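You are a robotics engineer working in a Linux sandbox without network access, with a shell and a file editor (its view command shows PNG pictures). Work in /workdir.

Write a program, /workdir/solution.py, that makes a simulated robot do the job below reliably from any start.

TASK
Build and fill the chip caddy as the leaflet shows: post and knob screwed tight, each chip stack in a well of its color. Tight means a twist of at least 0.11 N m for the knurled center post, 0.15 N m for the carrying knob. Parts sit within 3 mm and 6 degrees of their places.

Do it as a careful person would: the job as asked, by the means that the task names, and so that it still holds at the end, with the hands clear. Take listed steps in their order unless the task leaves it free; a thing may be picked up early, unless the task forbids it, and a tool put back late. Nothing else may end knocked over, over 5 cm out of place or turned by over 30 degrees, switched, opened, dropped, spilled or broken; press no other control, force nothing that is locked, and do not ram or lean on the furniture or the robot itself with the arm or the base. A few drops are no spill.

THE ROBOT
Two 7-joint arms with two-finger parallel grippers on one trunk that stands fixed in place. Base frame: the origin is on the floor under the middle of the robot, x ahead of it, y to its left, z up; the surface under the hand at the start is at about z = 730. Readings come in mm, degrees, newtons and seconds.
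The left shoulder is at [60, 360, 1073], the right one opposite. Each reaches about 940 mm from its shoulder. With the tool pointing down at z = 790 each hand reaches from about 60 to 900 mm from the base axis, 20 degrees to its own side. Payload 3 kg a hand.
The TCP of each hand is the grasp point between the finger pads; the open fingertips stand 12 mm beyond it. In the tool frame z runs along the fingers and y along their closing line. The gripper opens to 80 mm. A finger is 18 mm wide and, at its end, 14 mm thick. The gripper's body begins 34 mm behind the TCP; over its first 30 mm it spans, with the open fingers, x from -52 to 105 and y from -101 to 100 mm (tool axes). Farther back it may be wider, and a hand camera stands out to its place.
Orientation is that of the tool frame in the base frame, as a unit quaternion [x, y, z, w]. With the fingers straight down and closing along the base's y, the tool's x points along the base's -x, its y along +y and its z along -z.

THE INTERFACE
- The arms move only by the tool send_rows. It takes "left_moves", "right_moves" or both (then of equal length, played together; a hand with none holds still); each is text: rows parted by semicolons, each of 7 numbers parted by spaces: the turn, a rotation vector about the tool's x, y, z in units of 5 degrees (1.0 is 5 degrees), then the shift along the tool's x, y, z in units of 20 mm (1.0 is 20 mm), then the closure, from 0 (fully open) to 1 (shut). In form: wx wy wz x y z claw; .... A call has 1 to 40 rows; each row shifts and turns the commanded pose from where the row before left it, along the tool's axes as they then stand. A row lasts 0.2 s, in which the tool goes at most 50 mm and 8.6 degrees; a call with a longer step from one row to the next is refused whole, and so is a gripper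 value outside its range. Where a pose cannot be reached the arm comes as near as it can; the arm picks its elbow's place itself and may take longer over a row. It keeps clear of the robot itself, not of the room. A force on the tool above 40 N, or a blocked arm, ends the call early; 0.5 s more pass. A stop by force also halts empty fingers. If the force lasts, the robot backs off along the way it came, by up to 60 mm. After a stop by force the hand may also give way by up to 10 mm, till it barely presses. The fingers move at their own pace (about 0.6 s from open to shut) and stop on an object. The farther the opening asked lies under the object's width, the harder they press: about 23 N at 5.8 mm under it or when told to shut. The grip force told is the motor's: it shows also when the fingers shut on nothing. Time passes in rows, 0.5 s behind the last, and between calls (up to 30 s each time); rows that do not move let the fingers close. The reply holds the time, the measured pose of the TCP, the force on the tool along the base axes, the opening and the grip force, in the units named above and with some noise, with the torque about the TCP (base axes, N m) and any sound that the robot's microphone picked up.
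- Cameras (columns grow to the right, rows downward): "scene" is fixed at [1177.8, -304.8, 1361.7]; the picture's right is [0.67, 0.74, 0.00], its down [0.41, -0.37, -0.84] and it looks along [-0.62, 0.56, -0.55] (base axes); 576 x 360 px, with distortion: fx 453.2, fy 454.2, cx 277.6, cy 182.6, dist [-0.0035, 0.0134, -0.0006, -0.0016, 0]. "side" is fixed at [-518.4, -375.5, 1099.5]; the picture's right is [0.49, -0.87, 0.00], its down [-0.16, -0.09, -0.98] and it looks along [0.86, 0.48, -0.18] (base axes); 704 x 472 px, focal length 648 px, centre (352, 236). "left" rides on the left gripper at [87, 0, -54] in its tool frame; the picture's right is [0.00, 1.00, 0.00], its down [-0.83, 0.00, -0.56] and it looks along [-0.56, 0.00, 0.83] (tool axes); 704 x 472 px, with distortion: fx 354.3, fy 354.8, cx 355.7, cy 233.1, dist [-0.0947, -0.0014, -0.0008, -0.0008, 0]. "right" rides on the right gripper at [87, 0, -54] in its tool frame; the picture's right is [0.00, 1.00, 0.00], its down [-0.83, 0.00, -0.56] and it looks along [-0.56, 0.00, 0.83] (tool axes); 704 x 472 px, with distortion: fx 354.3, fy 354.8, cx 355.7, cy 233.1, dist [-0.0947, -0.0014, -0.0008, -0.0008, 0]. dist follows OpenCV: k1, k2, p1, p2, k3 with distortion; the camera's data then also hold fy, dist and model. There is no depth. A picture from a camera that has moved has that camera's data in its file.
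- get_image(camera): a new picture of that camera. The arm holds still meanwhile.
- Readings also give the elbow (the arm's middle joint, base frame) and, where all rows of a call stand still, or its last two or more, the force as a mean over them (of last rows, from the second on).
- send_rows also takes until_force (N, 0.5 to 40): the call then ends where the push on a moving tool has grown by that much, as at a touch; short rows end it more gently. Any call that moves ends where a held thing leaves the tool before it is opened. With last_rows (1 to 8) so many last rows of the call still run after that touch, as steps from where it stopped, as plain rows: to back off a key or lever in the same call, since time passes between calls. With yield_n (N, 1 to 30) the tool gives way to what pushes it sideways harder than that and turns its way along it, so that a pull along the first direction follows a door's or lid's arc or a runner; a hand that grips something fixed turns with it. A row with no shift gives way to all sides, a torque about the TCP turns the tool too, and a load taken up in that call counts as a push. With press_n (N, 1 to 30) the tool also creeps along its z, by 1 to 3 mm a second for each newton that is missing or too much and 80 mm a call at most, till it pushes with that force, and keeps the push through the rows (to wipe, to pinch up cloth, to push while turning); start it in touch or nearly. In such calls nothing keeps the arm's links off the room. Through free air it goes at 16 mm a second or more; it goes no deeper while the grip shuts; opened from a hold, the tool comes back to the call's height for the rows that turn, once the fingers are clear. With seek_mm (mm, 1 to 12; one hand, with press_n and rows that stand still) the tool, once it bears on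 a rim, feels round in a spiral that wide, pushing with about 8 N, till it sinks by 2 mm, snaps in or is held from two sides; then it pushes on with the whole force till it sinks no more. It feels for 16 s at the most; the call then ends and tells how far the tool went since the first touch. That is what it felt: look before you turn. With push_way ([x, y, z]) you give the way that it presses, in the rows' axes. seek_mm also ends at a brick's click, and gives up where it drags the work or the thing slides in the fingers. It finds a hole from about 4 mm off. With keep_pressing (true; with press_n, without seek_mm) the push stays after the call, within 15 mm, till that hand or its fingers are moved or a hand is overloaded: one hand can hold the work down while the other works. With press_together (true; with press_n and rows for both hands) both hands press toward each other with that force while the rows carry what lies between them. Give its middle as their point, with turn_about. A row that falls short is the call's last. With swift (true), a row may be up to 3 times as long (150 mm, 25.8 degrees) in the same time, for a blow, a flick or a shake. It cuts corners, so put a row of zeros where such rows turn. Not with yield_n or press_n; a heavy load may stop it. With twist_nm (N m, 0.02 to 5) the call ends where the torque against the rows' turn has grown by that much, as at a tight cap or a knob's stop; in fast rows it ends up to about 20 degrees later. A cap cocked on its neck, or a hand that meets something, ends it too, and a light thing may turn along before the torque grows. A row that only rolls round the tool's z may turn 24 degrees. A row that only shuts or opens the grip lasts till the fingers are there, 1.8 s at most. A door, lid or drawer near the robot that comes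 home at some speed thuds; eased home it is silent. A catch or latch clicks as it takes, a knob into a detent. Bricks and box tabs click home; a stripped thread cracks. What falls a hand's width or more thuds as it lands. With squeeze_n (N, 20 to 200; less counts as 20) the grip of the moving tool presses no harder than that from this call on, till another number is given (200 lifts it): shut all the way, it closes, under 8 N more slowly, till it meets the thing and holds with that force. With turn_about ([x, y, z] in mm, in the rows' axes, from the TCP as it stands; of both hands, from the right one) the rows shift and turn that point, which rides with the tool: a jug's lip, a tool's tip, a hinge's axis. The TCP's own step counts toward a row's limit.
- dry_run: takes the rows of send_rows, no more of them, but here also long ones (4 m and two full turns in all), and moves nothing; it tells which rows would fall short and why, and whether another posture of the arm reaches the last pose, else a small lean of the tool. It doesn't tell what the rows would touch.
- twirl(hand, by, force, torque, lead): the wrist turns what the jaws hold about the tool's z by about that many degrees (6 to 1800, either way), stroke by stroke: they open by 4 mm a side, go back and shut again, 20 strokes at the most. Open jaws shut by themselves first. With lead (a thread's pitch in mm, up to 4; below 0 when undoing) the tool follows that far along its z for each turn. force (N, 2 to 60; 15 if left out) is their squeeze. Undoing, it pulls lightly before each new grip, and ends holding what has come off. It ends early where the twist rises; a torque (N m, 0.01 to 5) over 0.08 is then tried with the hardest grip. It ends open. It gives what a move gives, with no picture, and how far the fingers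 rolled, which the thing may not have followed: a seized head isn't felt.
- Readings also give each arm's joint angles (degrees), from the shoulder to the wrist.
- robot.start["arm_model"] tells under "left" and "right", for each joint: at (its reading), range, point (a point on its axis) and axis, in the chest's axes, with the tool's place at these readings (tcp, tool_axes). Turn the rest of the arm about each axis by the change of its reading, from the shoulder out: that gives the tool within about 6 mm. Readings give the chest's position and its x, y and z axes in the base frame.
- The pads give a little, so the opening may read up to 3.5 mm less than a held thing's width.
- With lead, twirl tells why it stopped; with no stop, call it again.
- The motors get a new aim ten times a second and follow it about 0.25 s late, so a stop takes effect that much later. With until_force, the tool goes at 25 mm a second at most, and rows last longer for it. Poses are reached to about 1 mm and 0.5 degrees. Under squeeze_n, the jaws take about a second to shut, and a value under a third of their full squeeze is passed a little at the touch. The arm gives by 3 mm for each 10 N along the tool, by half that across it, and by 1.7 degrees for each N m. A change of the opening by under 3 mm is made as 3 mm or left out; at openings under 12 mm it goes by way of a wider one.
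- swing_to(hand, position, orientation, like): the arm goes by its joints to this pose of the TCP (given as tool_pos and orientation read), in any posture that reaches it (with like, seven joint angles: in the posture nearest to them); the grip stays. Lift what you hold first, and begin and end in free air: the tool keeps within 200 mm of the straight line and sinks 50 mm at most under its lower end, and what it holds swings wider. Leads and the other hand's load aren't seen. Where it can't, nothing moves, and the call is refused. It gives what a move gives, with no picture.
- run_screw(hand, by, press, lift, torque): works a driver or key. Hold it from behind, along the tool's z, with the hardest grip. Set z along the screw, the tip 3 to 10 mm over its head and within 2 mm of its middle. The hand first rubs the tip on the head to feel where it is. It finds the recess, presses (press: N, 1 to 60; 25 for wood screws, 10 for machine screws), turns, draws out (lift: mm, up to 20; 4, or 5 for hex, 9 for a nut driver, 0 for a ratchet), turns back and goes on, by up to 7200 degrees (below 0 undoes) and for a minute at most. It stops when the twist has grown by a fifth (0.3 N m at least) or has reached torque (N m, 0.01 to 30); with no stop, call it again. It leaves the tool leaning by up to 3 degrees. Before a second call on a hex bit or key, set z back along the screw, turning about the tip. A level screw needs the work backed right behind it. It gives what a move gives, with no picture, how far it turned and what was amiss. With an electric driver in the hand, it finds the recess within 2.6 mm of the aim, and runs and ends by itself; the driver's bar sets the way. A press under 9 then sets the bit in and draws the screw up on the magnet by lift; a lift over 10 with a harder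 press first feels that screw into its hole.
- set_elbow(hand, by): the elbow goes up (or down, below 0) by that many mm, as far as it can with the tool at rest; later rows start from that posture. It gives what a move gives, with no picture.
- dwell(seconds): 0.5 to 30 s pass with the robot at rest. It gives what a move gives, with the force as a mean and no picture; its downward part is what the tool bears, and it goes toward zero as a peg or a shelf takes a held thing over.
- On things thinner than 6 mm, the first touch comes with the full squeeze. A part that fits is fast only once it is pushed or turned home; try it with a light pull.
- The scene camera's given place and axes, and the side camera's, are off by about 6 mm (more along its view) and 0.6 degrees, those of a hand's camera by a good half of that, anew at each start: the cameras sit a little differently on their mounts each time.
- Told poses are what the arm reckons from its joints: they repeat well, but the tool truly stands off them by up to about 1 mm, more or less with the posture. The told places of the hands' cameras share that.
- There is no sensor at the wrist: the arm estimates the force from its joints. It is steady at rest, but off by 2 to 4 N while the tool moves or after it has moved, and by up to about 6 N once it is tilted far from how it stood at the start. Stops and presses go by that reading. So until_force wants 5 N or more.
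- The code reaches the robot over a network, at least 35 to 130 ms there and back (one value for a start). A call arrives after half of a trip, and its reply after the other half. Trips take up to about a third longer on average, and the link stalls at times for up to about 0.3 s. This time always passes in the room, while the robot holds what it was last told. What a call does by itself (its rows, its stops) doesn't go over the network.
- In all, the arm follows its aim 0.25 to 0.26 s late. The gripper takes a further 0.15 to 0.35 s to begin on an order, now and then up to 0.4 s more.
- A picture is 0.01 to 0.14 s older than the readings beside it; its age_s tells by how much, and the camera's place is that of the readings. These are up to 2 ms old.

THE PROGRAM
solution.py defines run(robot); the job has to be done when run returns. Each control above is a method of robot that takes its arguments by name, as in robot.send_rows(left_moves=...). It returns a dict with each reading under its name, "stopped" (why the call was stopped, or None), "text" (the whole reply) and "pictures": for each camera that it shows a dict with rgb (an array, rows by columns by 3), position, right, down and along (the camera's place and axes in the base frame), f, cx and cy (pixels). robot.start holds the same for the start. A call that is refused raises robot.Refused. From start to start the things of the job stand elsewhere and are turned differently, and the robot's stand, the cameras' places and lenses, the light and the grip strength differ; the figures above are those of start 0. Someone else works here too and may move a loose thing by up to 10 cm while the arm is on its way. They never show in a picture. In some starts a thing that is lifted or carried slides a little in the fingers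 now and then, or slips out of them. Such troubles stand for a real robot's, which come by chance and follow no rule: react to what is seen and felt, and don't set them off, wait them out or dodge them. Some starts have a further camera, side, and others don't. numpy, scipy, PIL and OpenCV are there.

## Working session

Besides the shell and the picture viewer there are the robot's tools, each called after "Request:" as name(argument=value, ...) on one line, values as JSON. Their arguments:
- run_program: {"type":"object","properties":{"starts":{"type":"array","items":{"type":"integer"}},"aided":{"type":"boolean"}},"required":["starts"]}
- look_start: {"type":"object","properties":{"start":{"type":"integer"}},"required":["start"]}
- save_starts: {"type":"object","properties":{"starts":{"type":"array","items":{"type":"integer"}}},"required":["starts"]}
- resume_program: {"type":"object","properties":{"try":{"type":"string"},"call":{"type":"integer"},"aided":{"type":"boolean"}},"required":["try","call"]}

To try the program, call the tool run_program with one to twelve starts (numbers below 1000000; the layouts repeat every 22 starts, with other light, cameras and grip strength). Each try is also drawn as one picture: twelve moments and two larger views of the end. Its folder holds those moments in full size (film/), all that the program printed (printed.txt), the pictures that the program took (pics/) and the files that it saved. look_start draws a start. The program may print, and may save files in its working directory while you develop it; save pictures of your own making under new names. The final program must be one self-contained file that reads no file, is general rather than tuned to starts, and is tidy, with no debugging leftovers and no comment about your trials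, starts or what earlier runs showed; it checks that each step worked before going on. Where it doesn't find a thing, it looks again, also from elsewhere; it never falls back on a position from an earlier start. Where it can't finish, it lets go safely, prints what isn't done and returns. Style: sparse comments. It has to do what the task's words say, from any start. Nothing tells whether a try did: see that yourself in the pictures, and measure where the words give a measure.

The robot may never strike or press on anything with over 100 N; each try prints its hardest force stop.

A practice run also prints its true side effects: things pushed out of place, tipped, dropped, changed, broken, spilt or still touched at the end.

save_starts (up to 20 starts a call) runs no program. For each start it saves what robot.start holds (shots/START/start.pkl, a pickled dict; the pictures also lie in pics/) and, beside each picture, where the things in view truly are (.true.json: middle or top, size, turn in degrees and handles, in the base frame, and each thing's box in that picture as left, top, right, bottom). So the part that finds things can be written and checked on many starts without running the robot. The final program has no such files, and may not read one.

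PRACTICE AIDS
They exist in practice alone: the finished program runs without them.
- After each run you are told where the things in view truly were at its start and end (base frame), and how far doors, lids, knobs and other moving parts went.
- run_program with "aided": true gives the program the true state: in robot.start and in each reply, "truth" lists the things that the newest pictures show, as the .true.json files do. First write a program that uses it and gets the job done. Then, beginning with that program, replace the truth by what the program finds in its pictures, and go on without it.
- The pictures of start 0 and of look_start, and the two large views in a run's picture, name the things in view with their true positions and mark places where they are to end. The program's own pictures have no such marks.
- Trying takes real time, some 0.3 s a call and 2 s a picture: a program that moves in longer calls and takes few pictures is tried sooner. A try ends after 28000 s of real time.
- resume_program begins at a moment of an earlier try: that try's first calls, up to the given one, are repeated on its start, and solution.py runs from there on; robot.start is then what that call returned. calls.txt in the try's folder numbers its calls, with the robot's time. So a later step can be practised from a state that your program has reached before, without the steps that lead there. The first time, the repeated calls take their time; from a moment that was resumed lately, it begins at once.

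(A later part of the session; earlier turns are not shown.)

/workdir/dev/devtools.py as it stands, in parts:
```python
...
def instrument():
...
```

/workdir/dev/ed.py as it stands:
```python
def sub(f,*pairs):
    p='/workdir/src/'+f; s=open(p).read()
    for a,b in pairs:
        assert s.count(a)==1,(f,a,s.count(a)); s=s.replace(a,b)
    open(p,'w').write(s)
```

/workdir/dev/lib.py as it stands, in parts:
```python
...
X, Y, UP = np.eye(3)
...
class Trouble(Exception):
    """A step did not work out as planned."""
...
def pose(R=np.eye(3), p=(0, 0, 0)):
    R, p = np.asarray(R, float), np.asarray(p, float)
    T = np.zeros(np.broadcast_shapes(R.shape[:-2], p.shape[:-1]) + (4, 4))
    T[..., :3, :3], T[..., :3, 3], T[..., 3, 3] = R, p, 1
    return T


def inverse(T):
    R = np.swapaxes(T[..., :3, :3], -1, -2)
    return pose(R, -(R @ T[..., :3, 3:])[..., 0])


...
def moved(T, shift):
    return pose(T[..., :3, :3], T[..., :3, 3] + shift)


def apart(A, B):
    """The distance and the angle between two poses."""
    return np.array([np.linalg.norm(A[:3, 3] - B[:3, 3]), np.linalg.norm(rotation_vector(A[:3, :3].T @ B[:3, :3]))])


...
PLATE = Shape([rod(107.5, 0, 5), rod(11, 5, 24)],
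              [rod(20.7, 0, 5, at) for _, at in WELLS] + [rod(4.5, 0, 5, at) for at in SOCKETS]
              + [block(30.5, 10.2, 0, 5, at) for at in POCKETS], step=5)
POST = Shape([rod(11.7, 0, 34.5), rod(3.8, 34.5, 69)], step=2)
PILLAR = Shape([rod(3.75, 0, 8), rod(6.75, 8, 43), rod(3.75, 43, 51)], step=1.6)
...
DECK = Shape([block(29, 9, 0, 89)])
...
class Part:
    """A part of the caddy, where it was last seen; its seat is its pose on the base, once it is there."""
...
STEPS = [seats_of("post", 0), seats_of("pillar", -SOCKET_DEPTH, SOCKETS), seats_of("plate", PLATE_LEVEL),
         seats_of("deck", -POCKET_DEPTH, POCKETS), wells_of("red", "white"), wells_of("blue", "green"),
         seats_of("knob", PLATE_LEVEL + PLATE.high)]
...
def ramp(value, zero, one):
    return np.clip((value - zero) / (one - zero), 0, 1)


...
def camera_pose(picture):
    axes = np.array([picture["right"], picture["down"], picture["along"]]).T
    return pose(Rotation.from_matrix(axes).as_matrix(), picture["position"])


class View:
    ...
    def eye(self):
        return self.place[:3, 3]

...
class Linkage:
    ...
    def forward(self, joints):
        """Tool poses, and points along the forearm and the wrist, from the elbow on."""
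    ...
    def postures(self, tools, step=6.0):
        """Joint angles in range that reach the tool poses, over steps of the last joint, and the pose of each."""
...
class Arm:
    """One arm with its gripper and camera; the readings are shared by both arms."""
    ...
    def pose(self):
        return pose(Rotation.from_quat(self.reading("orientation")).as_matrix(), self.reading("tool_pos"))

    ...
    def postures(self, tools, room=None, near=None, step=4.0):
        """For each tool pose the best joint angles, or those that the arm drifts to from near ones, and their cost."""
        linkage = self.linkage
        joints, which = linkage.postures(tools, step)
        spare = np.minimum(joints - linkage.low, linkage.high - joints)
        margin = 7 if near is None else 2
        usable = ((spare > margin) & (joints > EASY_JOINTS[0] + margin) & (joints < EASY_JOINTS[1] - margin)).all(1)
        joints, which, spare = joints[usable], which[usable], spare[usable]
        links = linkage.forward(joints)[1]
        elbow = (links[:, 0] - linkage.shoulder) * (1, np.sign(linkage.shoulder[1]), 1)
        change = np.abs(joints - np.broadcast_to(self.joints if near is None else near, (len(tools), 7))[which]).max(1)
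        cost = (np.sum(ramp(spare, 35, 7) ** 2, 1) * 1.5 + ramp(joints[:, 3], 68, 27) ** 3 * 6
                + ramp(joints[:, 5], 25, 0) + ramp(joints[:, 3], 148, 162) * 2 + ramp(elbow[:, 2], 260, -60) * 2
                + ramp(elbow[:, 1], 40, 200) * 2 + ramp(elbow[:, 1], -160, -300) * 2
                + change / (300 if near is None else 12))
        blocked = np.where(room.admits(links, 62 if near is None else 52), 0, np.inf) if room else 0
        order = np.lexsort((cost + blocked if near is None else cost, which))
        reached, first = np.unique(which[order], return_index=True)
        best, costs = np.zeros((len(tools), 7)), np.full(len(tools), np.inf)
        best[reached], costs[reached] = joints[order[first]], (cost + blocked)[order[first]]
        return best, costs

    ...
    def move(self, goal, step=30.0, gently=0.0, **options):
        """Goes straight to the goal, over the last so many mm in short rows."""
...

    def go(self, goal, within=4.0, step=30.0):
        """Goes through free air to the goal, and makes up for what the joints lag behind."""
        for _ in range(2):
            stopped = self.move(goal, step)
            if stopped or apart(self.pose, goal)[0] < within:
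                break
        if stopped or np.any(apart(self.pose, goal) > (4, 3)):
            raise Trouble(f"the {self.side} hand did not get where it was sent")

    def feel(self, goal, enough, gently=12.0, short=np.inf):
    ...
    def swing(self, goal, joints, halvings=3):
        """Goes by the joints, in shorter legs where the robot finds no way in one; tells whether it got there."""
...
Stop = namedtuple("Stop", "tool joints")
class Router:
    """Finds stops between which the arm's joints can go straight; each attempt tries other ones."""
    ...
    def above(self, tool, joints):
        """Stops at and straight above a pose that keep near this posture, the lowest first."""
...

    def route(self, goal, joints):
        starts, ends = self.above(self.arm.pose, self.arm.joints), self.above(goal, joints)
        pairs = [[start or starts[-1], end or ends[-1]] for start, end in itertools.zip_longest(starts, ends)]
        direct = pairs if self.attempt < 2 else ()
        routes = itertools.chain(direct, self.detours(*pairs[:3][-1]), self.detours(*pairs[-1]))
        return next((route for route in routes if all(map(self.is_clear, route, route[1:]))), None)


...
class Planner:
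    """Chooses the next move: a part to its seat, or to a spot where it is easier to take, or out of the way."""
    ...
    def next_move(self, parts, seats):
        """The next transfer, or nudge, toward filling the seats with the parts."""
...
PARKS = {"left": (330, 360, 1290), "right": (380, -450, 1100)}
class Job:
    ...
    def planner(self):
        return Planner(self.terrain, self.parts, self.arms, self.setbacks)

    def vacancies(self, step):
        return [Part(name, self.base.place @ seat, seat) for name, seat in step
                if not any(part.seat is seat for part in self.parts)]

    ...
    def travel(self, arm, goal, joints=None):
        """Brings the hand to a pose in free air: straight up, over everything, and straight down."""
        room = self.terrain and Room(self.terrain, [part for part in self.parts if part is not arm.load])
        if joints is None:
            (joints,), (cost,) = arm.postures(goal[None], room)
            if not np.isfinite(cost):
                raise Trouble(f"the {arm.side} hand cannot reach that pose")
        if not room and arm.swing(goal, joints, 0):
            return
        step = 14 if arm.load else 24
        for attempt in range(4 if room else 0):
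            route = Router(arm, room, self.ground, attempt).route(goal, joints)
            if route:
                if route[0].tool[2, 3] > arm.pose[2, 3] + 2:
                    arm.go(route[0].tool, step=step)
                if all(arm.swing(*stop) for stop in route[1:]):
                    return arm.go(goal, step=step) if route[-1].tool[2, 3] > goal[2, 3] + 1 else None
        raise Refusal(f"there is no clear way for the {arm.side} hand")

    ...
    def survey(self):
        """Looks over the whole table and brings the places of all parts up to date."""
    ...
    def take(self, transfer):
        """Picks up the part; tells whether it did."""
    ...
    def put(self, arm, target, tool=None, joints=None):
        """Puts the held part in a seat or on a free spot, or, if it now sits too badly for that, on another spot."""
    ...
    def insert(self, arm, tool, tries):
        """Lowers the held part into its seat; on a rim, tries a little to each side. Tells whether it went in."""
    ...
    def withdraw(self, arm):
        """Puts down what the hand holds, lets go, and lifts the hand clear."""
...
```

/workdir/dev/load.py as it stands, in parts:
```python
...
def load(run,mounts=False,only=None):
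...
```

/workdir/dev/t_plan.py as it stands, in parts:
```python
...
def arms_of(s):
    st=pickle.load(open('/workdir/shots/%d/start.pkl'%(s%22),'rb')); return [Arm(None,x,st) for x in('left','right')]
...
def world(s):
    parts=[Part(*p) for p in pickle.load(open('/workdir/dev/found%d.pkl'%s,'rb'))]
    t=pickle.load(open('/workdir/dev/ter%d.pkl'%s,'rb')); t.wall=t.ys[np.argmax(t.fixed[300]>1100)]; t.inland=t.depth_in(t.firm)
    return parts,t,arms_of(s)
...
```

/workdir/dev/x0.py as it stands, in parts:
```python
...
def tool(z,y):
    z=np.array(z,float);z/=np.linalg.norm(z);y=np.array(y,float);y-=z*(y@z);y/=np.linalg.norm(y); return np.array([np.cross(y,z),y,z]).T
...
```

View /workdir/v/m.png

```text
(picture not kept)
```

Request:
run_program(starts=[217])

```text
start 217: the program ran to its end; ended at 19 s after 17 calls; force stops 0; side effects: none; picture: runs/053_start217/film.png
truly, at the start (base frame, mm): caddy base middle [588.0, 205.0, 755.0], turned 0.0 degrees; brass pillar middle [553.0, -21.0, 764.0], turned -104.0 degrees; brass pillar middle [606.0, 37.0, 764.0], turned 24.0 degrees; brass pillar middle [835.0, 196.0, 764.0], turned -92.0 degrees; brass pillar middle [699.0, -67.0, 737.0], turned -13.0 degrees; guide plate middle [370.0, 77.0, 751.0], turned 0.0 degrees; white chip stack middle [842.0, 251.0, 780.0], turned 124.0 degrees; red chip stack middle [767.0, 309.0, 780.0], turned 6.0 degrees; green chip stack middle [839.0, 87.0, 780.0], turned -174.0 degrees; blue chip stack middle [635.0, -102.0, 749.0], turned 8.0 degrees; white chip stack middle [751.0, 77.0, 780.0], turned -172.0 degrees; red chip stack middle [824.0, 149.0, 780.0], turned -125.0 degrees; green chip stack middle [751.0, 221.0, 780.0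], turned -78.0 degrees; blue chip stack middle [836.0, 321.0, 780.0], turned -100.0 degrees; purple card deck middle [319.0, 348.0, 745.0], turned -66.0 degrees; purple card deck middle [288.0, 221.0, 783.0], turned 152.0 degrees
truly, at the end (base frame, mm): caddy base middle [588.0, 205.0, 755.0], turned 0.0 degrees; brass pillar middle [553.0, -21.0, 764.0], turned -104.0 degrees; brass pillar middle [606.0, 37.0, 764.0], turned 24.0 degrees; brass pillar middle [835.0, 196.0, 764.0], turned -92.0 degrees; brass pillar middle [699.0, -67.0, 737.0], turned -13.0 degrees; guide plate middle [370.0, 77.0, 751.0], turned 0.0 degrees; white chip stack middle [842.0, 251.0, 780.0], turned 124.0 degrees; red chip stack middle [767.0, 309.0, 780.0], turned 6.0 degrees; green chip stack middle [839.0, 87.0, 780.0], turned -174.0 degrees; blue chip stack middle [635.0, -102.0, 749.0], turned 8.0 degrees; white chip stack middle [751.0, 77.0, 780.0], turned -172.0 degrees; red chip stack middle [824.0, 149.0, 780.0], turned -125.0 degrees; green chip stack middle [751.0, 221.0, 780.0], turned -78.0 degrees; blue chip stack middle [836.0, 321.0, 780.0], turned -100.0 degrees; purple card deck middle [319.0, 348.0, 745.0], turned -66.0 degrees; purple card deck middle [288.0, 221.0, 783.0], turned 152.0 degrees
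```

```bash
cd /workdir; cat runs/053_start217/log.txt | cut -c1-420
```

```text
 1 l swing n0  t2 p=[ 329.9  360.3 1290.1] e=[-121  354 1345] q=[ -2 -48   1 128   1 100  -1] F=[-0.7, 0.7, 0.2] w=80.0/0.1   (2s)
[[  0.8   0.4   0.5 284.7]
 [  0.4  -0.9   0.1 334.5]
 [  0.5   0.1  -0.9 823.2]
 [  0.    0.    0.    1. ]]
[ 52.5  61.1  30.9  82.4 -75.   51.7 -85. ] 2.9994118838272286
0 (array([[ 52.6,  52. ,  30.3,  86.8, -67.8,  52.7, -89. ]]), array([2.9]))
30 (array([[ 45.3,  52.8,  41.2,  87.5, -73.3,  59.2, -89. ]]), array([2.8]))
60 (array([[ 45.3,  49.3,  41.2,  88.2, -70. ,  59.8, -91. ]]), array([2.7]))
100 (array([[ 42.3,  47.2,  46. ,  88.3, -69.3,  63.5, -93. ]]), array([2.7]))
150 (array([[ 43.3,  41.8,  44.9,  87.8, -63.2,  64.8, -97. ]]), array([2.8]))
 2 r swing n0  t5 p=[284.7 334.6 858.5] e=[ 219 -116 1222] q=[ 47  51  39  88 -71  58 -90] F=[0.0, -0.9, 0.2] w=80.0/0.0   (4s)
 3 r send_ n2  t6 p=[284.7 334.4 823.6] e=[ 220 -107 1203] q=[ 48  54  37  87 -73  56 -88] F=[-0.9, 0.7, 0.6] w=80.0/0.1   (2s)
 4 r send_ n11  t9 p=[284.6 334.3 773. ] e=[ 221  -94 1174] q=[ 50  60  34  84 -75  54 -85] F=[-0.5, 0.1, -0.8] w=80.0/0.0   (3s)
 5 r send_ n4  t10 p=[284.7 333.9 802.7] e=[ 219 -101 1193] q=[ 50  56  35  86 -74  55 -87] F=[0.6, 0.1, -1.3] w=80.0/0.1   (2s)
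every row is in reach
 6 r send_ n3  t12 p=[285.2 334.2 832.9] e=[ 217 -109 1210] q=[ 48  53  36  87 -72  56 -88] F=[-0.4, -0.1, -2.1] w=80.0/0.0   (1s)
time: 11.6 | left_tool_pos: [330.3, 360.3, 1290.0] | left_orientation: [0.0, 1.0, -0.001, 0.0] | left_ft_force: [-1.5, 0.9, -0.9] | left_torque: [0.0, -0.07, -0.01] | left_grip_width: 80.0 | left_grip_force: 0.0 | left_joint angles: [-1.6, -48.1, 0.8, 127.5, 0.7, 100.6, -0.9] | left_elbow: [-119.9, 353.9, 1345.0] | r
every row is in reach
 7 r send_ n3  t14 p=[285.3 333.8 863.4] e=[ 301 -143 1110] q=[  28   80   79   88 -108   88  -90] F=[-1.8, 0.8, -1.0] w=80.0/0.2   (2s)
time: 14.0 | left_tool_pos: [330.2, 360.2, 1290.1] | left_orientation: [0.0, 1.0, -0.001, 0.0] | left_ft_force: [-2.1, 0.8, -1.4] | left_torque: [-0.03, -0.07, 0.1] | left_grip_width: 80.0 | left_grip_force: 0.0 | left_joint angles: [-1.6, -48.1, 0.8, 127.5, 0.7, 100.6, -0.9] | left_elbow: [-119.9, 353.9, 1345.0] | r
every row is in reach
 8 r send_ n3  t15 p=[285.7 333.8 893.5] e=[ 301 -146 1122] q=[  27   79   82   88 -106   90  -91] F=[0.8, 1.2, -1.3] w=80.0/0.1   (2s)
time: 15.3 | left_tool_pos: [330.3, 360.3, 1290.0] | left_orientation: [0.0, 1.0, -0.001, 0.0] | left_ft_force: [-1.6, 0.4, -1.1] | left_torque: [0.01, -0.1, 0.09] | left_grip_width: 80.0 | left_grip_force: 0.0 | left_joint angles: [-1.6, -48.1, 0.8, 127.5, 0.7, 100.6, -0.9] | left_elbow: [-119.9, 353.9, 1345.0] | ri
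every row is in reach
 9 r send_ n3  t17 p=[285.3 333.6 923.8] e=[ 299 -147 1138] q=[  27   76   83   88 -104   91  -92] F=[0.7, 1.8, -1.2] w=80.0/0.1   (2s)
time: 16.6 | left_tool_pos: [330.2, 360.2, 1290.1] | left_orientation: [0.0, 1.0, -0.001, 0.0] | left_ft_force: [-1.8, 0.3, -0.9] | left_torque: [-0.02, -0.1, 0.09] | left_grip_width: 80.0 | left_grip_force: 0.1 | left_joint angles: [-1.6, -48.1, 0.8, 127.5, 0.7, 100.6, -0.9] | left_elbow: [-119.9, 353.9, 1345.0] | r
every row is in reach
 10 r send_ n3  t18 p=[285.1 333.8 953.3] e=[ 297 -149 1149] q=[  27   75   85   88 -102   93  -93] F=[-1.3, 1.7, -0.1] w=80.0/0.0   (2s)
time: 17.9 | left_tool_pos: [330.2, 360.3, 1290.0] | left_orientation: [0.0, 1.0, -0.001, 0.0] | left_ft_force: [-1.5, 0.0, -0.1] | left_torque: [0.01, -0.08, 0.07] | left_grip_width: 80.0 | left_grip_force: 0.0 | left_joint angles: [-1.6, -48.1, 0.8, 127.5, 0.7, 100.6, -0.9] | left_elbow: [-119.9, 353.9, 1345.0] | r
every row is in reach
 11 r send_ n3  t19 p=[285.5 333.3 983.9] e=[ 294 -150 1160] q=[  27   73   88   87 -101   95  -94] F=[1.3, 0.6, -0.4] w=80.0/0.1   (2s)
time: 19.1 | left_tool_pos: [330.2, 360.3, 1290.0] | left_orientation: [0.0, 1.0, -0.001, 0.0] | left_ft_force: [-1.4, 0.4, 0.1] | left_torque: [-0.01, -0.09, 0.06] | left_grip_width: 80.0 | left_grip_force: 0.1 | left_joint angles: [-1.6, -48.1, 0.8, 127.5, 0.7, 100.6, -0.9] | left_elbow: [-119.9, 353.9, 1345.0] | r
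[[  -1.     0.     0.   330.2]
 [   0.     1.    -0.   360.3]
 [  -0.    -0.    -1.  1290. ]
 [   0.     0.     0.     1. ]] [ -1.6 -48.1   0.8 127.5   0.7 100.6  -0.9] [-119.9, 353.9, 1345.0]
```

```bash
cd /workdir; cat src/30_linkage.py; cat > /tmp/q5.py <<'EOF'
import sys; sys.path.insert(0,'/workdir/dev')
from t_plan import *
l,r=arms_of(41)
for q in ([50,60,34,84,-75,54,-85],[48,53,36,87,-72,56,-88],[47,51,39,88,-71,58,-90],[28,80,79,88,-108,88,-90],[27,73,88,87,-101,95,-94]):
    T,links=r.linkage.forward(np.array([q],float)); d=links[0]-l.linkage.shoulder
    print(T[0,:3,3].round(),np.linalg.norm(d,axis=1).round(),np.hypot(*d[:,:2].T).round(),links[0,-1].round())
EOF
python3 /tmp/q5.py
cat > solution.py <<'F'
import sys, json; sys.path.insert(0,'/workdir/dev')
import lib, devtools as D
from lib import *
def run(robot):
    D.instrument(); job=Job(robot); a=job.right
    j=json.load(open('/workdir/runs/052_start217/pics/453_right.json'))
    T=camera_pose(j)@inverse(a.camera); T=pose(Rotation.from_matrix(T[:3,:3]).as_matrix(),T[:3,3]); start=a.pose,a.joints
    (q0,),(c,)=a.postures(moved(T,-70*UP)[None])
    qs,_=a.linkage.postures(T[None],15); qs=[q for q in qs if np.abs(q-q0).max()<45 and np.all(q>a.linkage.low+5) and np.all(q<a.linkage.high-5)]
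    for park in ((330,360,1290),(350,620,1290)):
        lib.PARKS['left']=park; job.park(job.left)
        for q in qs:
            D.log('==',park,q)
            if not a.swing(T,q,0): D.log('refused'); continue
            a.move(moved(T,-35*UP),10); a.move(moved(T,57*UP),14); D.log('short',apart(a.pose,moved(T,57*UP)))
            if apart(a.pose,moved(T,57*UP))[0]>4: D.log(a.readings['text'][-500:].replace('\n',' | '))
        D.log('out',a.swing(*start))
F
```

```text
# ---------------------------------------------------------------- arm kinematics

def two_turns(first, second, start, end):
    """Both pairs of turns about two crossed axes that bring start to end."""
    a, b = end @ first, start @ second
    rest = np.sum(start * start, -1) - a * a - b * b
    height = np.sqrt(np.where(rest > 0, rest, np.nan))
    middle = np.outer(a, first) + np.outer(b, second)
    for sign in (1, -1):
        via = middle + sign * np.outer(height, unit(np.cross(first, second)))
        yield angle_about(first, via, end), angle_about(second, start, via)


class Linkage:
    """Forward and inverse kinematics of one arm."""

    def __init__(self, model, chest):
        self.rest = np.array(model["at"])
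        self.low, self.high = np.array(model["range"]).T
        self.point = carry(chest, np.array(model["point"]))
        self.axis = unit(np.array(model["axis"]) @ chest[:3, :3].T)
        self.home = chest @ pose(np.array(model["tool_axes"]).T, model["tcp"])
        self.shoulder = self.point[0]

    def joint(self, k, change):
        cross = np.cross(np.eye(3), self.axis[k])
        rate = pose(cross, -cross @ self.point[k]) - pose(np.zeros((3, 3)))
        change = np.radians(np.nan_to_num(change))[:, None, None]
        return np.eye(4) + np.sin(change) * rate + (1 - np.cos(change)) * (rate @ rate)

    def forward(self, joints):
        """Tool poses, and points along the forearm and the wrist, from the elbow on."""
        T, places = np.eye(4), []
        for k in range(7):
            T = T @ self.joint(k, joints[:, k] - self.rest[k])
            if k in (3, 5):
                places.append(carry(T, self.point[k:k + 1])[:, 0])
        tool = T @ self.home
        elbow, wrist = places
        forearm = [elbow + share * (wrist - elbow) for share in (0, 0.4, 0.7, 0.85, 1)]
        return tool, np.stack(forearm + [tool[:, :3, 3] - back * tool[:, :3, 2] for back in (150, 210, 250)], 1)

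    def postures(self, tools, step=6.0):
        """Joint angles in range that reach the tool poses, over steps of the last joint, and the pose of each."""
        turns = np.arange(self.low[6], self.high[6], step) - self.rest[6]
        M = (tools @ inverse(self.home))[:, None] @ self.joint(6, -turns)
        shoulder, elbow, wrist = self.point[[0, 3, 5]]
        upper, fore = shoulder - elbow, wrist - elbow
        reach = np.linalg.norm(carry(M, wrist[None])[..., 0, :] - shoulder, axis=-1)
        cosine = (upper @ upper + fore @ fore - reach ** 2) / (2 * np.linalg.norm(upper) * np.linalg.norm(fore))
        which, column = np.nonzero(np.abs(cosine) < 1)
        last, M = turns[column], M[which, column]
        bend = angle_about(self.axis[3], fore, upper) - np.degrees(np.arccos(cosine[which, column]))
        start = carry(inverse(M), shoulder[None])[:, 0] - wrist
        end = carry(self.joint(3, -bend), shoulder[None])[:, 0] - wrist
        found = []
        for twist, nod in two_turns(self.axis[4], self.axis[5], start, end):
            R = (M @ self.joint(5, -nod) @ self.joint(4, -twist) @ self.joint(3, -bend))[:, :3, :3]
            spine = np.tile(self.axis[2], (len(R), 1))
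            for pan, lift in two_turns(self.axis[0], self.axis[1], spine, R @ self.axis[2]):
                left = (self.joint(1, -lift) @ self.joint(0, -pan))[:, :3, :3] @ R
                roll = angle_about(self.axis[2], self.axis[3], left @ self.axis[3])
                found.append(np.stack([pan, lift, roll, bend, twist, nod, last], 1))
        joints = self.low + (np.concatenate(found) + self.rest - self.low) % 360
        good = (joints <= self.high).all(1)
        return joints[good], np.tile(which, 4)[good]
[284. 329. 766.] [493. 362. 281. 252. 235. 237. 182. 147.] [483. 361. 277. 240. 209. 161. 136. 120.] [170. 313. 988.]
[294. 332. 832.] [515. 375. 283. 245. 217. 200. 152. 126.] [496. 370. 283. 244. 212. 167. 141. 124.] [ 175.  312. 1051.]
[279. 335. 858.] [522. 378. 279. 236. 201. 175. 132. 112.] [501. 369. 277. 236. 200. 154. 128. 112.] [ 163.  314. 1078.]
[282. 335. 864.] [557. 406. 297. 246. 200. 173. 130. 110.] [555. 406. 297. 246. 199. 154. 127. 110.] [ 160.  315. 1082.]
[277. 336. 990.] [567. 419. 315. 266. 224. 159. 162. 175.] [560. 408. 298. 245. 196. 151. 126. 110.] [ 159.  313. 1209.]
```

Request:
run_program(starts=[217])

```text
start 217: the program crashed; ended at 20 s after 9 calls; force stops 1, the hardest at 40 N; side effects: none; picture: runs/054_start217/film.png
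truly, at the start (base frame, mm): caddy base middle [588.0, 205.0, 755.0], turned 0.0 degrees; brass pillar middle [553.0, -21.0, 764.0], turned -104.0 degrees; brass pillar middle [606.0, 37.0, 764.0], turned 24.0 degrees; brass pillar middle [835.0, 196.0, 764.0], turned -92.0 degrees; brass pillar middle [699.0, -67.0, 737.0], turned -13.0 degrees; guide plate middle [370.0, 77.0, 751.0], turned 0.0 degrees; white chip stack middle [842.0, 251.0, 780.0], turned 124.0 degrees; red chip stack middle [767.0, 309.0, 780.0], turned 6.0 degrees; green chip stack middle [839.0, 87.0, 780.0], turned -174.0 degrees; blue chip stack middle [635.0, -102.0, 749.0], turned 8.0 degrees; white chip stack middle [751.0, 77.0, 780.0], turned -172.0 degrees; red chip stack middle [824.0, 149.0, 780.0], turned -125.0 degrees; green chip stack middle [751.0, 221.0, 780.0], turned -78.0 degrees; blue chip stack middle [836.0, 321.0, 780.0], turned -100.0 degrees; purple card deck middle [319.0, 348.0, 745.0], turned -66.0 degrees; purple card deck middle [288.0, 221.0, 783.0], turned 152.0 degrees
truly, at the end (base frame, mm): caddy base middle [588.0, 205.0, 755.0], turned 0.0 degrees; brass pillar middle [553.0, -21.0, 764.0], turned -104.0 degrees; brass pillar middle [606.0, 37.0, 764.0], turned 24.0 degrees; brass pillar middle [835.0, 196.0, 764.0], turned -92.0 degrees; brass pillar middle [699.0, -67.0, 737.0], turned -13.0 degrees; guide plate middle [370.0, 77.0, 751.0], turned 0.0 degrees; white chip stack middle [842.0, 251.0, 780.0], turned 124.0 degrees; red chip stack middle [767.0, 309.0, 780.0], turned 6.0 degrees; green chip stack middle [839.0, 87.0, 780.0], turned -174.0 degrees; blue chip stack middle [635.0, -102.0, 749.0], turned 8.0 degrees; white chip stack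 middle [751.0, 77.0, 780.0], turned -172.0 degrees; red chip stack middle [824.0, 149.0, 780.0], turned -125.0 degrees; green chip stack middle [751.0, 221.0, 780.0], turned -78.0 degrees; blue chip stack middle [836.0, 321.0, 780.0], turned -100.0 degrees; purple card deck middle [319.0, 348.0, 745.0], turned -66.0 degrees; purple card deck middle [288.0, 221.0, 783.0], turned 152.0 degrees
Traceback (most recent call last):
  File "solution.py", line 11, in run
    lib.PARKS['left']=park; job.park(job.left)
                            ~~~~~~~~^^^^^^^^^^
  File "/workdir/dev/lib.py", line 1657, in park
    self.travel(arm, goal)
    ~~~~~~~~~~~^^^^^^^^^^^
  File "/workdir/dev/lib.py", line 1642, in travel
    if not room and arm.swing(goal, joints, 0):
                    ~~~~~~~~~^^^^^^^^^^^^^^^^^
  File "/workdir/dev/lib.py", line 754, in swing
    raise Trouble(f"the {self.side} arm was stopped on its way")
lib.Trouble: the left arm was stopped on its way
```

```bash
cd /workdir; cat runs/054_start217/log.txt | cut -c1-330
```

```text
 1 l swing n0  t2 p=[ 329.9  360.3 1290.1] e=[-121  354 1345] q=[ -2 -48   1 128   1 100  -1] F=[-0.7, 0.7, 0.2] w=80.0/0.1   (2s)
== (330, 360, 1290) [  84.9   47.2  -11.5   90.2  -31.1   36.1 -104. ]
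 2 r swing n0  t6 p=[284.2 334.6 823.2] e=[ 106  -77 1229] q=[  84   47  -10   90  -33   37 -103] F=[-0.9, 0.8, -1.4] w=80.0/0.0   (3s)
 3 r send_ n4  t7 p=[285.3 334.4 788.8] e=[ 109  -67 1208] q=[  83   51  -10   88  -34   35 -101] F=[-0.2, 0.4, -2.4] w=80.0/0.1   (2s)
 4 r send_ n7  t9 p=[284.5 334.5 879.6] e=[ 150 -105 1256] q=[ 67  42  11  90 -48  47 -98] F=[-0.7, 1.3, -1.6] w=80.0/0.0   (3s)
short [0.7 0.1]
== (330, 360, 1290) [ 52.6  52.   30.3  86.8 -67.8  52.7 -89. ]
 5 r swing n0  t11 p=[285.  334.6 823.2] e=[ 202 -101 1213] q=[ 53  52  29  87 -67  52 -90] F=[0.6, 1.1, -1.1] w=80.0/0.1   (2s)
 6 r send_ n4  t12 p=[284.8 334.7 787.8] e=[ 203  -92 1192] q=[ 55  55  27  85 -68  50 -88] F=[0.1, 1.7, -1.1] w=80.0/0.0   (2s)
 7 r send_ n7  t15 p=[284.9 334.5 881. ] e=[ 302 -146 1117] q=[  27   80   81   88 -107   88  -90] F=[-0.1, 1.3, -1.7] w=80.0/0.1   (4s)
short [0.8 0.4]
 8 r swing n0  t19 p=[ 665.4 -196.6 1007.2] e=[ 227 -322 1351] q=[ 11  17   5 106  -2  58  16] F=[0.0, 0.2, -0.3] w=80.0/0.0   (3s)
out True
 9 l swing n0  t20 p=[ 359.1  571.6 1294.9] e=[ -56  375 1378] q=[ -6 -34 -20 116 -10  97 -25] F=[-0.1, -1.7, -0.4] w=80.0/0.1 stopped (left hand): the force on the tool passed its limit at 40 N (the re ['stops so far: 1, the hardest at 40 N'] (2s)
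```

```bash
cd /workdir/dev; export OMP_NUM_THREADS=1; cat > t_sh.py <<'EOF'
from t_plan import *
from multiprocessing import Pool
def one(s):
    parts,ter,arms=world(s); T=parts[0].place; parts[0].seat=np.eye(4); out=[]
    parts=[p for p in parts if p.shape not in (POST,PILLAR,PLATE)]
    parts+=[Part(n,T@l,l) for st in STEPS[:3] for n,l in st]
    seats=[Part(n,T@l,l) for n,l in STEPS[3]]
    for n in range(6):
        if not seats: break
        cand=[p for p in parts if p.seat is None and p.shape is DECK]
        try: x=Planner(ter,parts,arms,0).next_move(cand,seats)
        except Trouble: out.append('FAIL'); break
        if isinstance(x,Nudge): out.append('nudge'); x.part.place=x.target.place; continue
        L=x.arm.linkage; d=[np.hypot(*(L.forward(q[None])[1][0]-L.shoulder*(1,-1,1))[:,:2].T).min() for q in(x.pick_joints,x.put_joints)]
        out.append('%s%s c%.1f d%.0f%s'%(x.part.name[:2],x.arm.side[0],x.cost,min(d),'' if x.target.seat is not None else ' spot'))
        x.part.place=x.target.place; x.part.seat=x.target.seat
        if x.target in seats: seats.remove(x.target)
    return s,out
for r in Pool(2).imap(one,range(22,44)): print(*r,flush=True)
EOF
time python3 t_sh.py
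```

```text
22 ['del c3.2 d655', 'der c4.7 d218']
23 ['der c3.6 d284', 'der c2.8 d306']
24 ['del c1.7 d574', 'der c2.6 d289']
25 ['del c2.5 d613', 'der c4.0 d202']
26 ['del c2.1 d603', 'der c3.0 d285']
27 ['del c3.1 d697', 'der c6.1 d275']
28 ['der c2.7 d300', 'del c2.4 d570']
29 ['der c2.8 d327', 'der c4.1 d247']
30 ['del c2.8 d661', 'der c4.5 d248']
31 ['del c3.3 d729', 'der c4.1 d266']
32 ['der c2.9 d354', 'del c1.9 d614']
33 ['del c2.7 d613', 'der c3.1 d284']
34 ['del c2.4 d572', 'der c3.8 d272']
35 ['der c2.8 d311', 'der c3.5 d285']
36 ['der c3.1 d285', 'del c4.0 d594']
37 ['der c3.1 d287', 'der c12.1 d244 spot', 'del c0.5 d557']
38 ['del c3.6 d558', 'der c6.1 d286']
39 ['del c3.1 d568', 'der c10.5 d130']
40 ['del c1.7 d573', 'der c4.6 d275 spot', 'del c0.7 d498']
41 ['der c2.8 d273', 'der c8.9 d137 spot', 'del c0.5 d557']
42 ['del c3.3 d687', 'der c5.5 d262']
43 ['del c2.8 d614', 'der c3.1 d285']
real	0m16.457s
user	0m30.825s
sys	0m1.080s
```

```bash
cd /workdir/dev; export OMP_NUM_THREADS=1; python3 - <<'EOF'
from ed import sub
sub('40_arm.py',('''        change = np.abs(joints - np.broadcast_to(''','''        from_other_shoulder = np.hypot(*(links - linkage.shoulder * (1, -1, 1))[..., :2].T).min(0)
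        change = np.abs(joints - np.broadcast_to('''),
('''                + change / (300 if near is None else 12))''','''                + ramp(from_other_shoulder, 200, 140) ** 2 * 12 + change / (300 if near is None else 12))'''))
sub('62_route.py',('''    def route(self, goal, joints):
        starts, ends = self.above(self.arm.pose, self.arm.joints), self.above(goal, joints)
''','''    def route(self, goal, joints, rising):
        here = Stop(self.arm.pose, self.arm.joints)
        starts, ends = self.above(*here) if rising else [here], self.above(goal, joints)
'''))
sub('70_job.py',('''        step = 14 if arm.load else 24
        for attempt in range(4 if room else 0):
            route = Router(arm, room, self.ground, attempt).route(goal, joints)
            if route:
                if route[0].tool[2, 3] > arm.pose[2, 3] + 2:
                    arm.go(route[0].tool, step=step)
                if all(arm.swing(*stop) for stop in route[1:]):
                    return arm.go(goal, step=step) if route[-1].tool[2, 3] > goal[2, 3] + 1 else None
''','''        step, rising = 14 if arm.load else 24, True
        for attempt in range(4 if room else 0):
            route = Router(arm, room, self.ground, attempt).route(goal, joints, rising)
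            if route and route[0].tool[2, 3] > arm.pose[2, 3] + 2 and not arm.gets_to(route[0].tool, step=step):
                rising = False
            elif route and all(arm.swing(*stop) for stop in route[1:]):
                return arm.go(goal, step=step) if route[-1].tool[2, 3] > goal[2, 3] + 1 else None
'''),('''"""Brings the hand to a pose in free air: straight up, over everything, and straight down."""''','''"""Brings the hand to a pose in free air: straight up as far as it can, over everything, and straight down."""'''))
sub('40_arm.py',('''    def go(self, goal, within=4.0, step=30.0):
        """Goes through free air to the goal, and makes up for what the joints lag behind."""
        for _ in range(2):
            stopped = self.move(goal, step)
            if stopped or apart(self.pose, goal)[0] < within:
                break
        if stopped or np.any(apart(self.pose, goal) > (4, 3)):
            raise Trouble(f"the {self.side} hand did not get where it was sent")
''','''    def gets_to(self, goal, within=4.0, step=30.0):
        """Goes through free air to the goal, making up for what the joints lag behind; tells whether it got there."""
        for _ in range(2):
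            if self.move(goal, step):
                raise Trouble(f"the {self.side} hand was stopped on its way")
            if apart(self.pose, goal)[0] < within:
                break
        return np.all(apart(self.pose, goal) <= (4, 3))

    def go(self, goal, **manner):
        if not self.gets_to(goal, **manner):
            raise Trouble(f"the {self.side} hand did not get where it was sent")
'''))
EOF
cd ..; grep -n "\.go(" src/*.py; grep -n "\.route(" dev/*.py | grep -v lib.py; python3 dev/build.py; cd dev; python3 t_sh.py | tail -8
```

```text
src/40_arm.py:113:        self.go(moved(self.pose, by * UP), step=step)
src/40_arm.py:120:        self.go(moved(tool, start * UP), within=0.9)
src/40_arm.py:143:            self.go(tool, within=1)
src/70_job.py:61:                return arm.go(goal, step=step) if route[-1].tool[2, 3] > goal[2, 3] + 1 else None
src/70_job.py:272:        arm.go(moved(tool, HOVER * UP))
src/70_job.py:302:            arm.go(moved(arm.pose, -5 * nudge.way))
dev/t_ref.py:19:        route=Router(arm,room,job.ground,a).route(goal,t.put_joints)
dev/t_route.py:10:        r=Router(arm,room,g,a).route(T,j)
dev/t_route2.py:23:            r=Router(arm,room,g,a).route(moved(put,(ENTRIES[part.shape][0][0]+24)*UP),qj)
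36 ['der c3.1 d285', 'del c4.0 d594']
37 ['der c3.1 d287', 'der c12.1 d244 spot', 'del c0.5 d557']
38 ['del c3.6 d558', 'der c6.1 d286']
39 ['del c3.1 d568', 'der c9.4 d192 spot', 'del c0.7 d545']
40 ['del c1.7 d573', 'der c4.6 d275 spot', 'del c0.7 d498']
41 ['der c2.8 d273', 'der c9.3 d190 spot', 'del c0.5 d557']
42 ['del c3.3 d687', 'der c5.5 d262']
43 ['del c2.8 d614', 'der c3.1 d285']
```

```bash
cd /workdir; cat > solution.py <<'F'
import sys; sys.path.insert(0,'/workdir/dev')
import lib, devtools as D, inspect
from lib import *
def run(robot):
    D.instrument(); job=Job(robot); job.survey(); g=Arm.gets_to; n=[0]
    def gets_to(s,goal,**k):
        if inspect.stack()[1].function=='travel':
            D.log('STALL at',s.pose[:3,3],'->',goal[2,3]); return False
        return g(s,goal,**k)
    Arm.gets_to=gets_to
    job.parts[1:]=sorted(job.parts[1:],key=lambda p:not p.lying)
    deck=[p for p in job.parts if p.shape is DECK and p.lying]
    try:
        t=job.planner.next_move(deck,job.vacancies(STEPS[3]))
        if job.take(t): job.put(t.arm,t.target,t.put,t.put_joints)
        for a in job.arms: job.park(a)
    except Trouble as e:
        D.log('TROUBLE',e)
        for a in job.arms: job.withdraw(a)
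        for a in job.arms: job.park(a)
F
```

```text
(no output)
```

Request:
run_program(starts=[41,39])

```text
start 41: the program ran to its end; ended at 120 s after 65 calls; force stops 0; side effects: none; picture: runs/055_start41/film.png
truly, at the start (base frame, mm): caddy base middle [588.0, 205.0, 755.0], turned 0.0 degrees; brass pillar middle [553.0, -21.0, 764.0], turned -104.0 degrees; brass pillar middle [606.0, 37.0, 764.0], turned 24.0 degrees; brass pillar middle [835.0, 196.0, 764.0], turned -92.0 degrees; brass pillar middle [699.0, -67.0, 737.0], turned -13.0 degrees; guide plate middle [370.0, 77.0, 751.0], turned 0.0 degrees; white chip stack middle [842.0, 251.0, 780.0], turned 124.0 degrees; red chip stack middle [767.0, 309.0, 780.0], turned 6.0 degrees; green chip stack middle [839.0, 87.0, 780.0], turned -174.0 degrees; blue chip stack middle [635.0, -102.0, 749.0], turned 8.0 degrees; white chip stack middle [751.0, 77.0, 780.0], turned -172.0 degrees; red chip stack middle [824.0, 149.0, 780.0], turned -125.0 degrees; green chip stack middle [751.0, 221.0, 780.0], turned -78.0 degrees; blue chip stack middle [836.0, 321.0, 780.0], turned -100.0 degrees; purple card deck middle [319.0, 348.0, 745.0], turned -66.0 degrees; purple card deck middle [288.0, 221.0, 783.0], turned 152.0 degrees
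truly, at the end (base frame, mm): caddy base middle [588.0, 205.0, 755.0], turned 0.0 degrees; brass pillar middle [553.0, -21.0, 764.0], turned -104.0 degrees; brass pillar middle [606.0, 37.0, 764.0], turned 24.0 degrees; brass pillar middle [835.0, 196.0, 764.0], turned -92.0 degrees; brass pillar middle [699.0, -67.0, 737.0], turned -13.0 degrees; guide plate middle [370.0, 77.0, 751.0], turned 0.0 degrees; white chip stack middle [842.0, 251.0, 780.0], turned 124.0 degrees; red chip stack middle [767.0, 309.0, 780.0], turned 6.0 degrees; green chip stack middle [839.0, 87.0, 780.0], turned -174.0 degrees; blue chip stack middle [635.0, -102.0, 749.0], turned 8.0 degrees; white chip stack middle [751.0, 77.0, 780.0], turned -172.0 degrees; red chip stack middle [824.0, 149.0, 780.0], turned -125.0 degrees; green chip stack middle [751.0, 221.0, 780.0], turned -78.0 degrees; blue chip stack middle [836.0, 321.0, 780.0], turned -100.0 degrees; purple card deck middle [319.0, 349.0, 745.0], turned -66.0 degrees; purple card deck middle [288.0, 221.0, 783.0], turned 152.0 degrees

start 39: the program ran to its end; ended at 114 s after 63 calls; force stops 0; side effects: none; picture: runs/055_start39/film.png
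truly, at the start (base frame, mm): caddy base middle [588.0, 255.0, 755.0], turned 0.0 degrees; brass pillar middle [733.0, 46.0, 764.0], turned -22.0 degrees; brass pillar middle [504.0, 86.0, 764.0], turned -1.0 degrees; brass pillar middle [654.0, 28.0, 764.0], turned -72.0 degrees; brass pillar middle [688.0, -15.0, 737.0], turned -46.0 degrees; guide plate middle [370.0, 127.0, 751.0], turned 0.0 degrees; white chip stack middle [824.0, 271.0, 780.0], turned 0.0 degrees; red chip stack middle [751.0, 343.0, 780.0], turned 47.0 degrees; green chip stack middle [824.0, 127.0, 780.0], turned 94.0 degrees; blue chip stack middle [751.0, 199.0, 780.0], turned 141.0 degrees; white chip stack middle [751.0, 127.0, 780.0], turned -172.0 degrees; red chip stack middle [824.0, 199.0, 780.0], turned -125.0 degrees; green chip stack middle [751.0, 271.0, 780.0], turned -78.0 degrees; blue chip stack middle [927.0, 376.0, 749.0], turned -88.0 degrees; purple card deck middle [308.0, 402.0, 745.0], turned -45.0 degrees; purple card deck middle [370.0, 283.0, 783.0], turned 5.0 degrees
truly, at the end (base frame, mm): caddy base middle [588.0, 255.0, 755.0], turned 0.0 degrees; brass pillar middle [733.0, 46.0, 764.0], turned -22.0 degrees; brass pillar middle [504.0, 86.0, 764.0], turned -1.0 degrees; brass pillar middle [654.0, 28.0, 764.0], turned -72.0 degrees; brass pillar middle [688.0, -15.0, 737.0], turned -46.0 degrees; guide plate middle [370.0, 127.0, 751.0], turned 0.0 degrees; white chip stack middle [824.0, 271.0, 780.0], turned 0.0 degrees; red chip stack middle [751.0, 343.0, 780.0], turned 47.0 degrees; green chip stack middle [824.0, 127.0, 780.0], turned 94.0 degrees; blue chip stack middle [751.0, 199.0, 780.0], turned 141.0 degrees; white chip stack middle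 [751.0, 127.0, 780.0], turned -172.0 degrees; red chip stack middle [824.0, 199.0, 780.0], turned -125.0 degrees; green chip stack middle [751.0, 271.0, 780.0], turned -78.0 degrees; blue chip stack middle [927.0, 376.0, 749.0], turned -88.0 degrees; purple card deck middle [308.0, 402.0, 745.0], turned -45.0 degrees; purple card deck middle [370.0, 283.0, 783.0], turned 5.0 degrees
```

```bash
cd /workdir; for s in 41 39; do sed -n '/SURVEY/,$p' runs/055_start$s/log.txt | cut -c1-135; done
```

```text
SURVEY 50 missing [] seated 1
TAKE deck [319.5 348.3 746.1] tilt86 right cost12.3 lean0 h58 tilts 13/76 -> seat [588.4 234.5 795.6]
 51 r swing n0  t95 p=[305.9 343.5 855.3] e=[ 216 -101 1196] q=[ 50  56  34  74 -46  63  70] F=[1.5, -0.5, -0.3] w=80.0/0.0   (34s)
 52 r send_ n2  t96 p=[306.7 342.8 820.2] e=[ 218  -94 1179] q=[ 51  58  32  73 -47  60  71] F=[1.1, 1.0, 0.3] w=80.0/0.1   (2s)
 53 r pic
   there deck True q0.89 col0.68 c=[319.6 348.5 745.6] tilt86.8 moved=[ 0.   0.2 -0.5] 0.8deg err=
 54 r send_ n1  t97 p=[306.8 342.7 820.2] F=[1.3, 0.3, 0.8] w=68.0/0.0   (1s)
 55 r send_ n20 {'until_force': 6} t102 p=[307.4 344.1 750. ] F=[1.9, 0.4, 2.7] w=67.8/0.1   (5s)
 56 r send_ n1  t103 p=[306.9 344.  749.9] F=[0.5, 0.7, 3.0] w=57.8/34.3   (5s)
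 57 r send_ n4  t105 p=[306.8 343.6 783.9] e=[ 218  -87 1158] q=[ 52  62  31  72 -50  58  73] F=[1.7, 1.1, -1.1] w=57.8/33.7   (3s)
 58 r pic
   load deck True q0.85 col0.46 c=[319.5 348.7 778.3] tilt87.0 moved=[-0.   0.6 -1.3] 0.2deg err=
STALL at [306.8 343.6 783.9] -> 910.5456838346803
TROUBLE there is no clear way for the right hand
STALL at [306.8 343.6 783.9] -> 910.5456838346803
 59 r send_ n17 {'until_force': 6} t110 p=[306.6 344.4 749.9] F=[0.8, 0.5, 1.3] w=57.8/33.8 stopped in row 9 (right hand): the force on
 60 r send_ n10 {'until_force': 6} t112 p=[307.  344.2 749.9] F=[1.2, 0.7, 2.1] w=57.8/33.7 stopped in row 3 (right hand): the force on
 61 r send_ n1  t113 p=[307.  344.2 750. ] F=[0.9, 0.4, 1.4] w=63.8/0.0   (2s)
 62 r send_ n6  t114 p=[307.5 344.4 839.7] e=[ 214  -97 1190] q=[ 52  56  32  74 -46  61  71] F=[-0.1, 1.7, -0.4] w=63.8/0.2   (2s)
 63 r send_ n1  t116 p=[307.1 344.6 840.2] F=[-0.4, 1.2, -0.2] w=79.8/0.0   (1s)
STALL at [307.1 344.6 840.2] -> 910.5456838346803
 64 r swing n0  t118 p=[ 554.5 -259.3 1025.1] e=[ 117 -344 1394] q=[  0  -4  12 130   1  54  15] F=[0.7, 1.1, 0.0] w=79.8/0.1   (3s)
 65 r swing n0  t120 p=[ 379.9 -450.3 1100.1] e=[ -41 -223 1352] q=[-43 -44  23 151  17  72 -32] F=[-0.2, 0.6, -0.9] w=79.8/0.0   (3s)
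SURVEY 50 missing [] seated 1
TAKE deck [307.5 401.9 745.7] tilt95 right cost15.8 lean0 h58 tilts 6/82 -> seat [588.2 225.3 795.9]
 50 r swing n0  t63 p=[813.7  -4.6 996.7] e=[ 325 -261 1236] q=[  17   46   12   71  -16   39 -144] F=[-0.5, -1.2, -0.1] w=80.1/0.2 swi
 51 r swing n0  t96 p=[602.9 250.3 919.1] e=[ 262 -134 1194] q=[ 48  54   2  62  -8  52 -58] F=[-0.5, -1.5, 0.7] w=80.1/0.0   (4s)
 51 r swing n0  t96 p=[602.9 250.3 919.1] e=[ 262 -134 1194] q=[ 48  54   2  62  -8  52 -58] F=[-0.5, -1.5, 0.7] w=80.1/0.0 swing_to wa
 52 r swing n0  t98 p=[457.3 338.5 885. ] e=[ 206  -86 1174] q=[ 62  57  -2  59  -4  57 -14] F=[-0.9, -0.2, -0.5] w=80.1/0.0   (2s)
 52 r swing n0  t98 p=[457.3 338.5 885. ] e=[ 206  -86 1174] q=[ 62  57  -2  59  -4  57 -14] F=[-0.9, -0.2, -0.5] w=80.1/0.0 swing_to w
 53 r swing n0  t99 p=[379.1 369.8 869.7] e=[ 174  -68 1163] q=[70 59 -4 57 -3 60  8] F=[0.1, 0.2, 0.7] w=80.1/0.0   (2s)
 53 r swing n0  t99 p=[379.1 369.8 869.7] e=[ 174  -68 1163] q=[70 59 -4 57 -3 60  8] F=[0.1, 0.2, 0.7] w=80.1/0.0 swing_to was refused
STALL at [379.1 369.8 869.7] -> 910.7525064841443
 54 r swing n0  t102 p=[ 628.4   -4.6 1103.5] e=[ 212 -244 1337] q=[ 43  22 -14  85   5  74 -25] F=[-0.7, 0.8, 0.2] w=80.1/0.1   (3s)
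 55 r swing n0  t105 p=[ 297.6  392.5 1001.6] e=[ 145  -65 1185] q=[74 55  1 44 -7 80 30] F=[-0.8, 0.5, 0.0] w=80.1/0.1   (3s)
 56 r send_ n8  t108 p=[297.8 392.5 932.7] e=[ 219  -79 1124] q=[ 46  77  76  48 -77  90  48] F=[-0.1, 0.4, 0.8] w=80.1/0.1  ['right ha
 57 r send_ n5  t108 p=[297.6 392.5 932.6] e=[ 219  -79 1124] q=[ 46  77  76  48 -77  90  48] F=[-0.2, 0.4, 0.8] w=80.1/0.0  ['right ha
TROUBLE the right hand did not get where it was sent
STALL at [297.6 392.5 932.6] -> 1000.7525064841443
 58 r swing n0  t112 p=[ 523.7 -275.  1045.7] e=[  70 -296 1393] q=[-36 -16  44 135  13  57 -33] F=[-0.7, 2.2, 1.4] w=80.1/0.1   (4s)
 59 r swing n0  t114 p=[ 380.  -450.3 1100.1] e=[ -41 -223 1352] q=[-43 -44  23 151  17  72 -31] F=[0.5, 0.3, -0.9] w=80.1/0.1   (2s)
```

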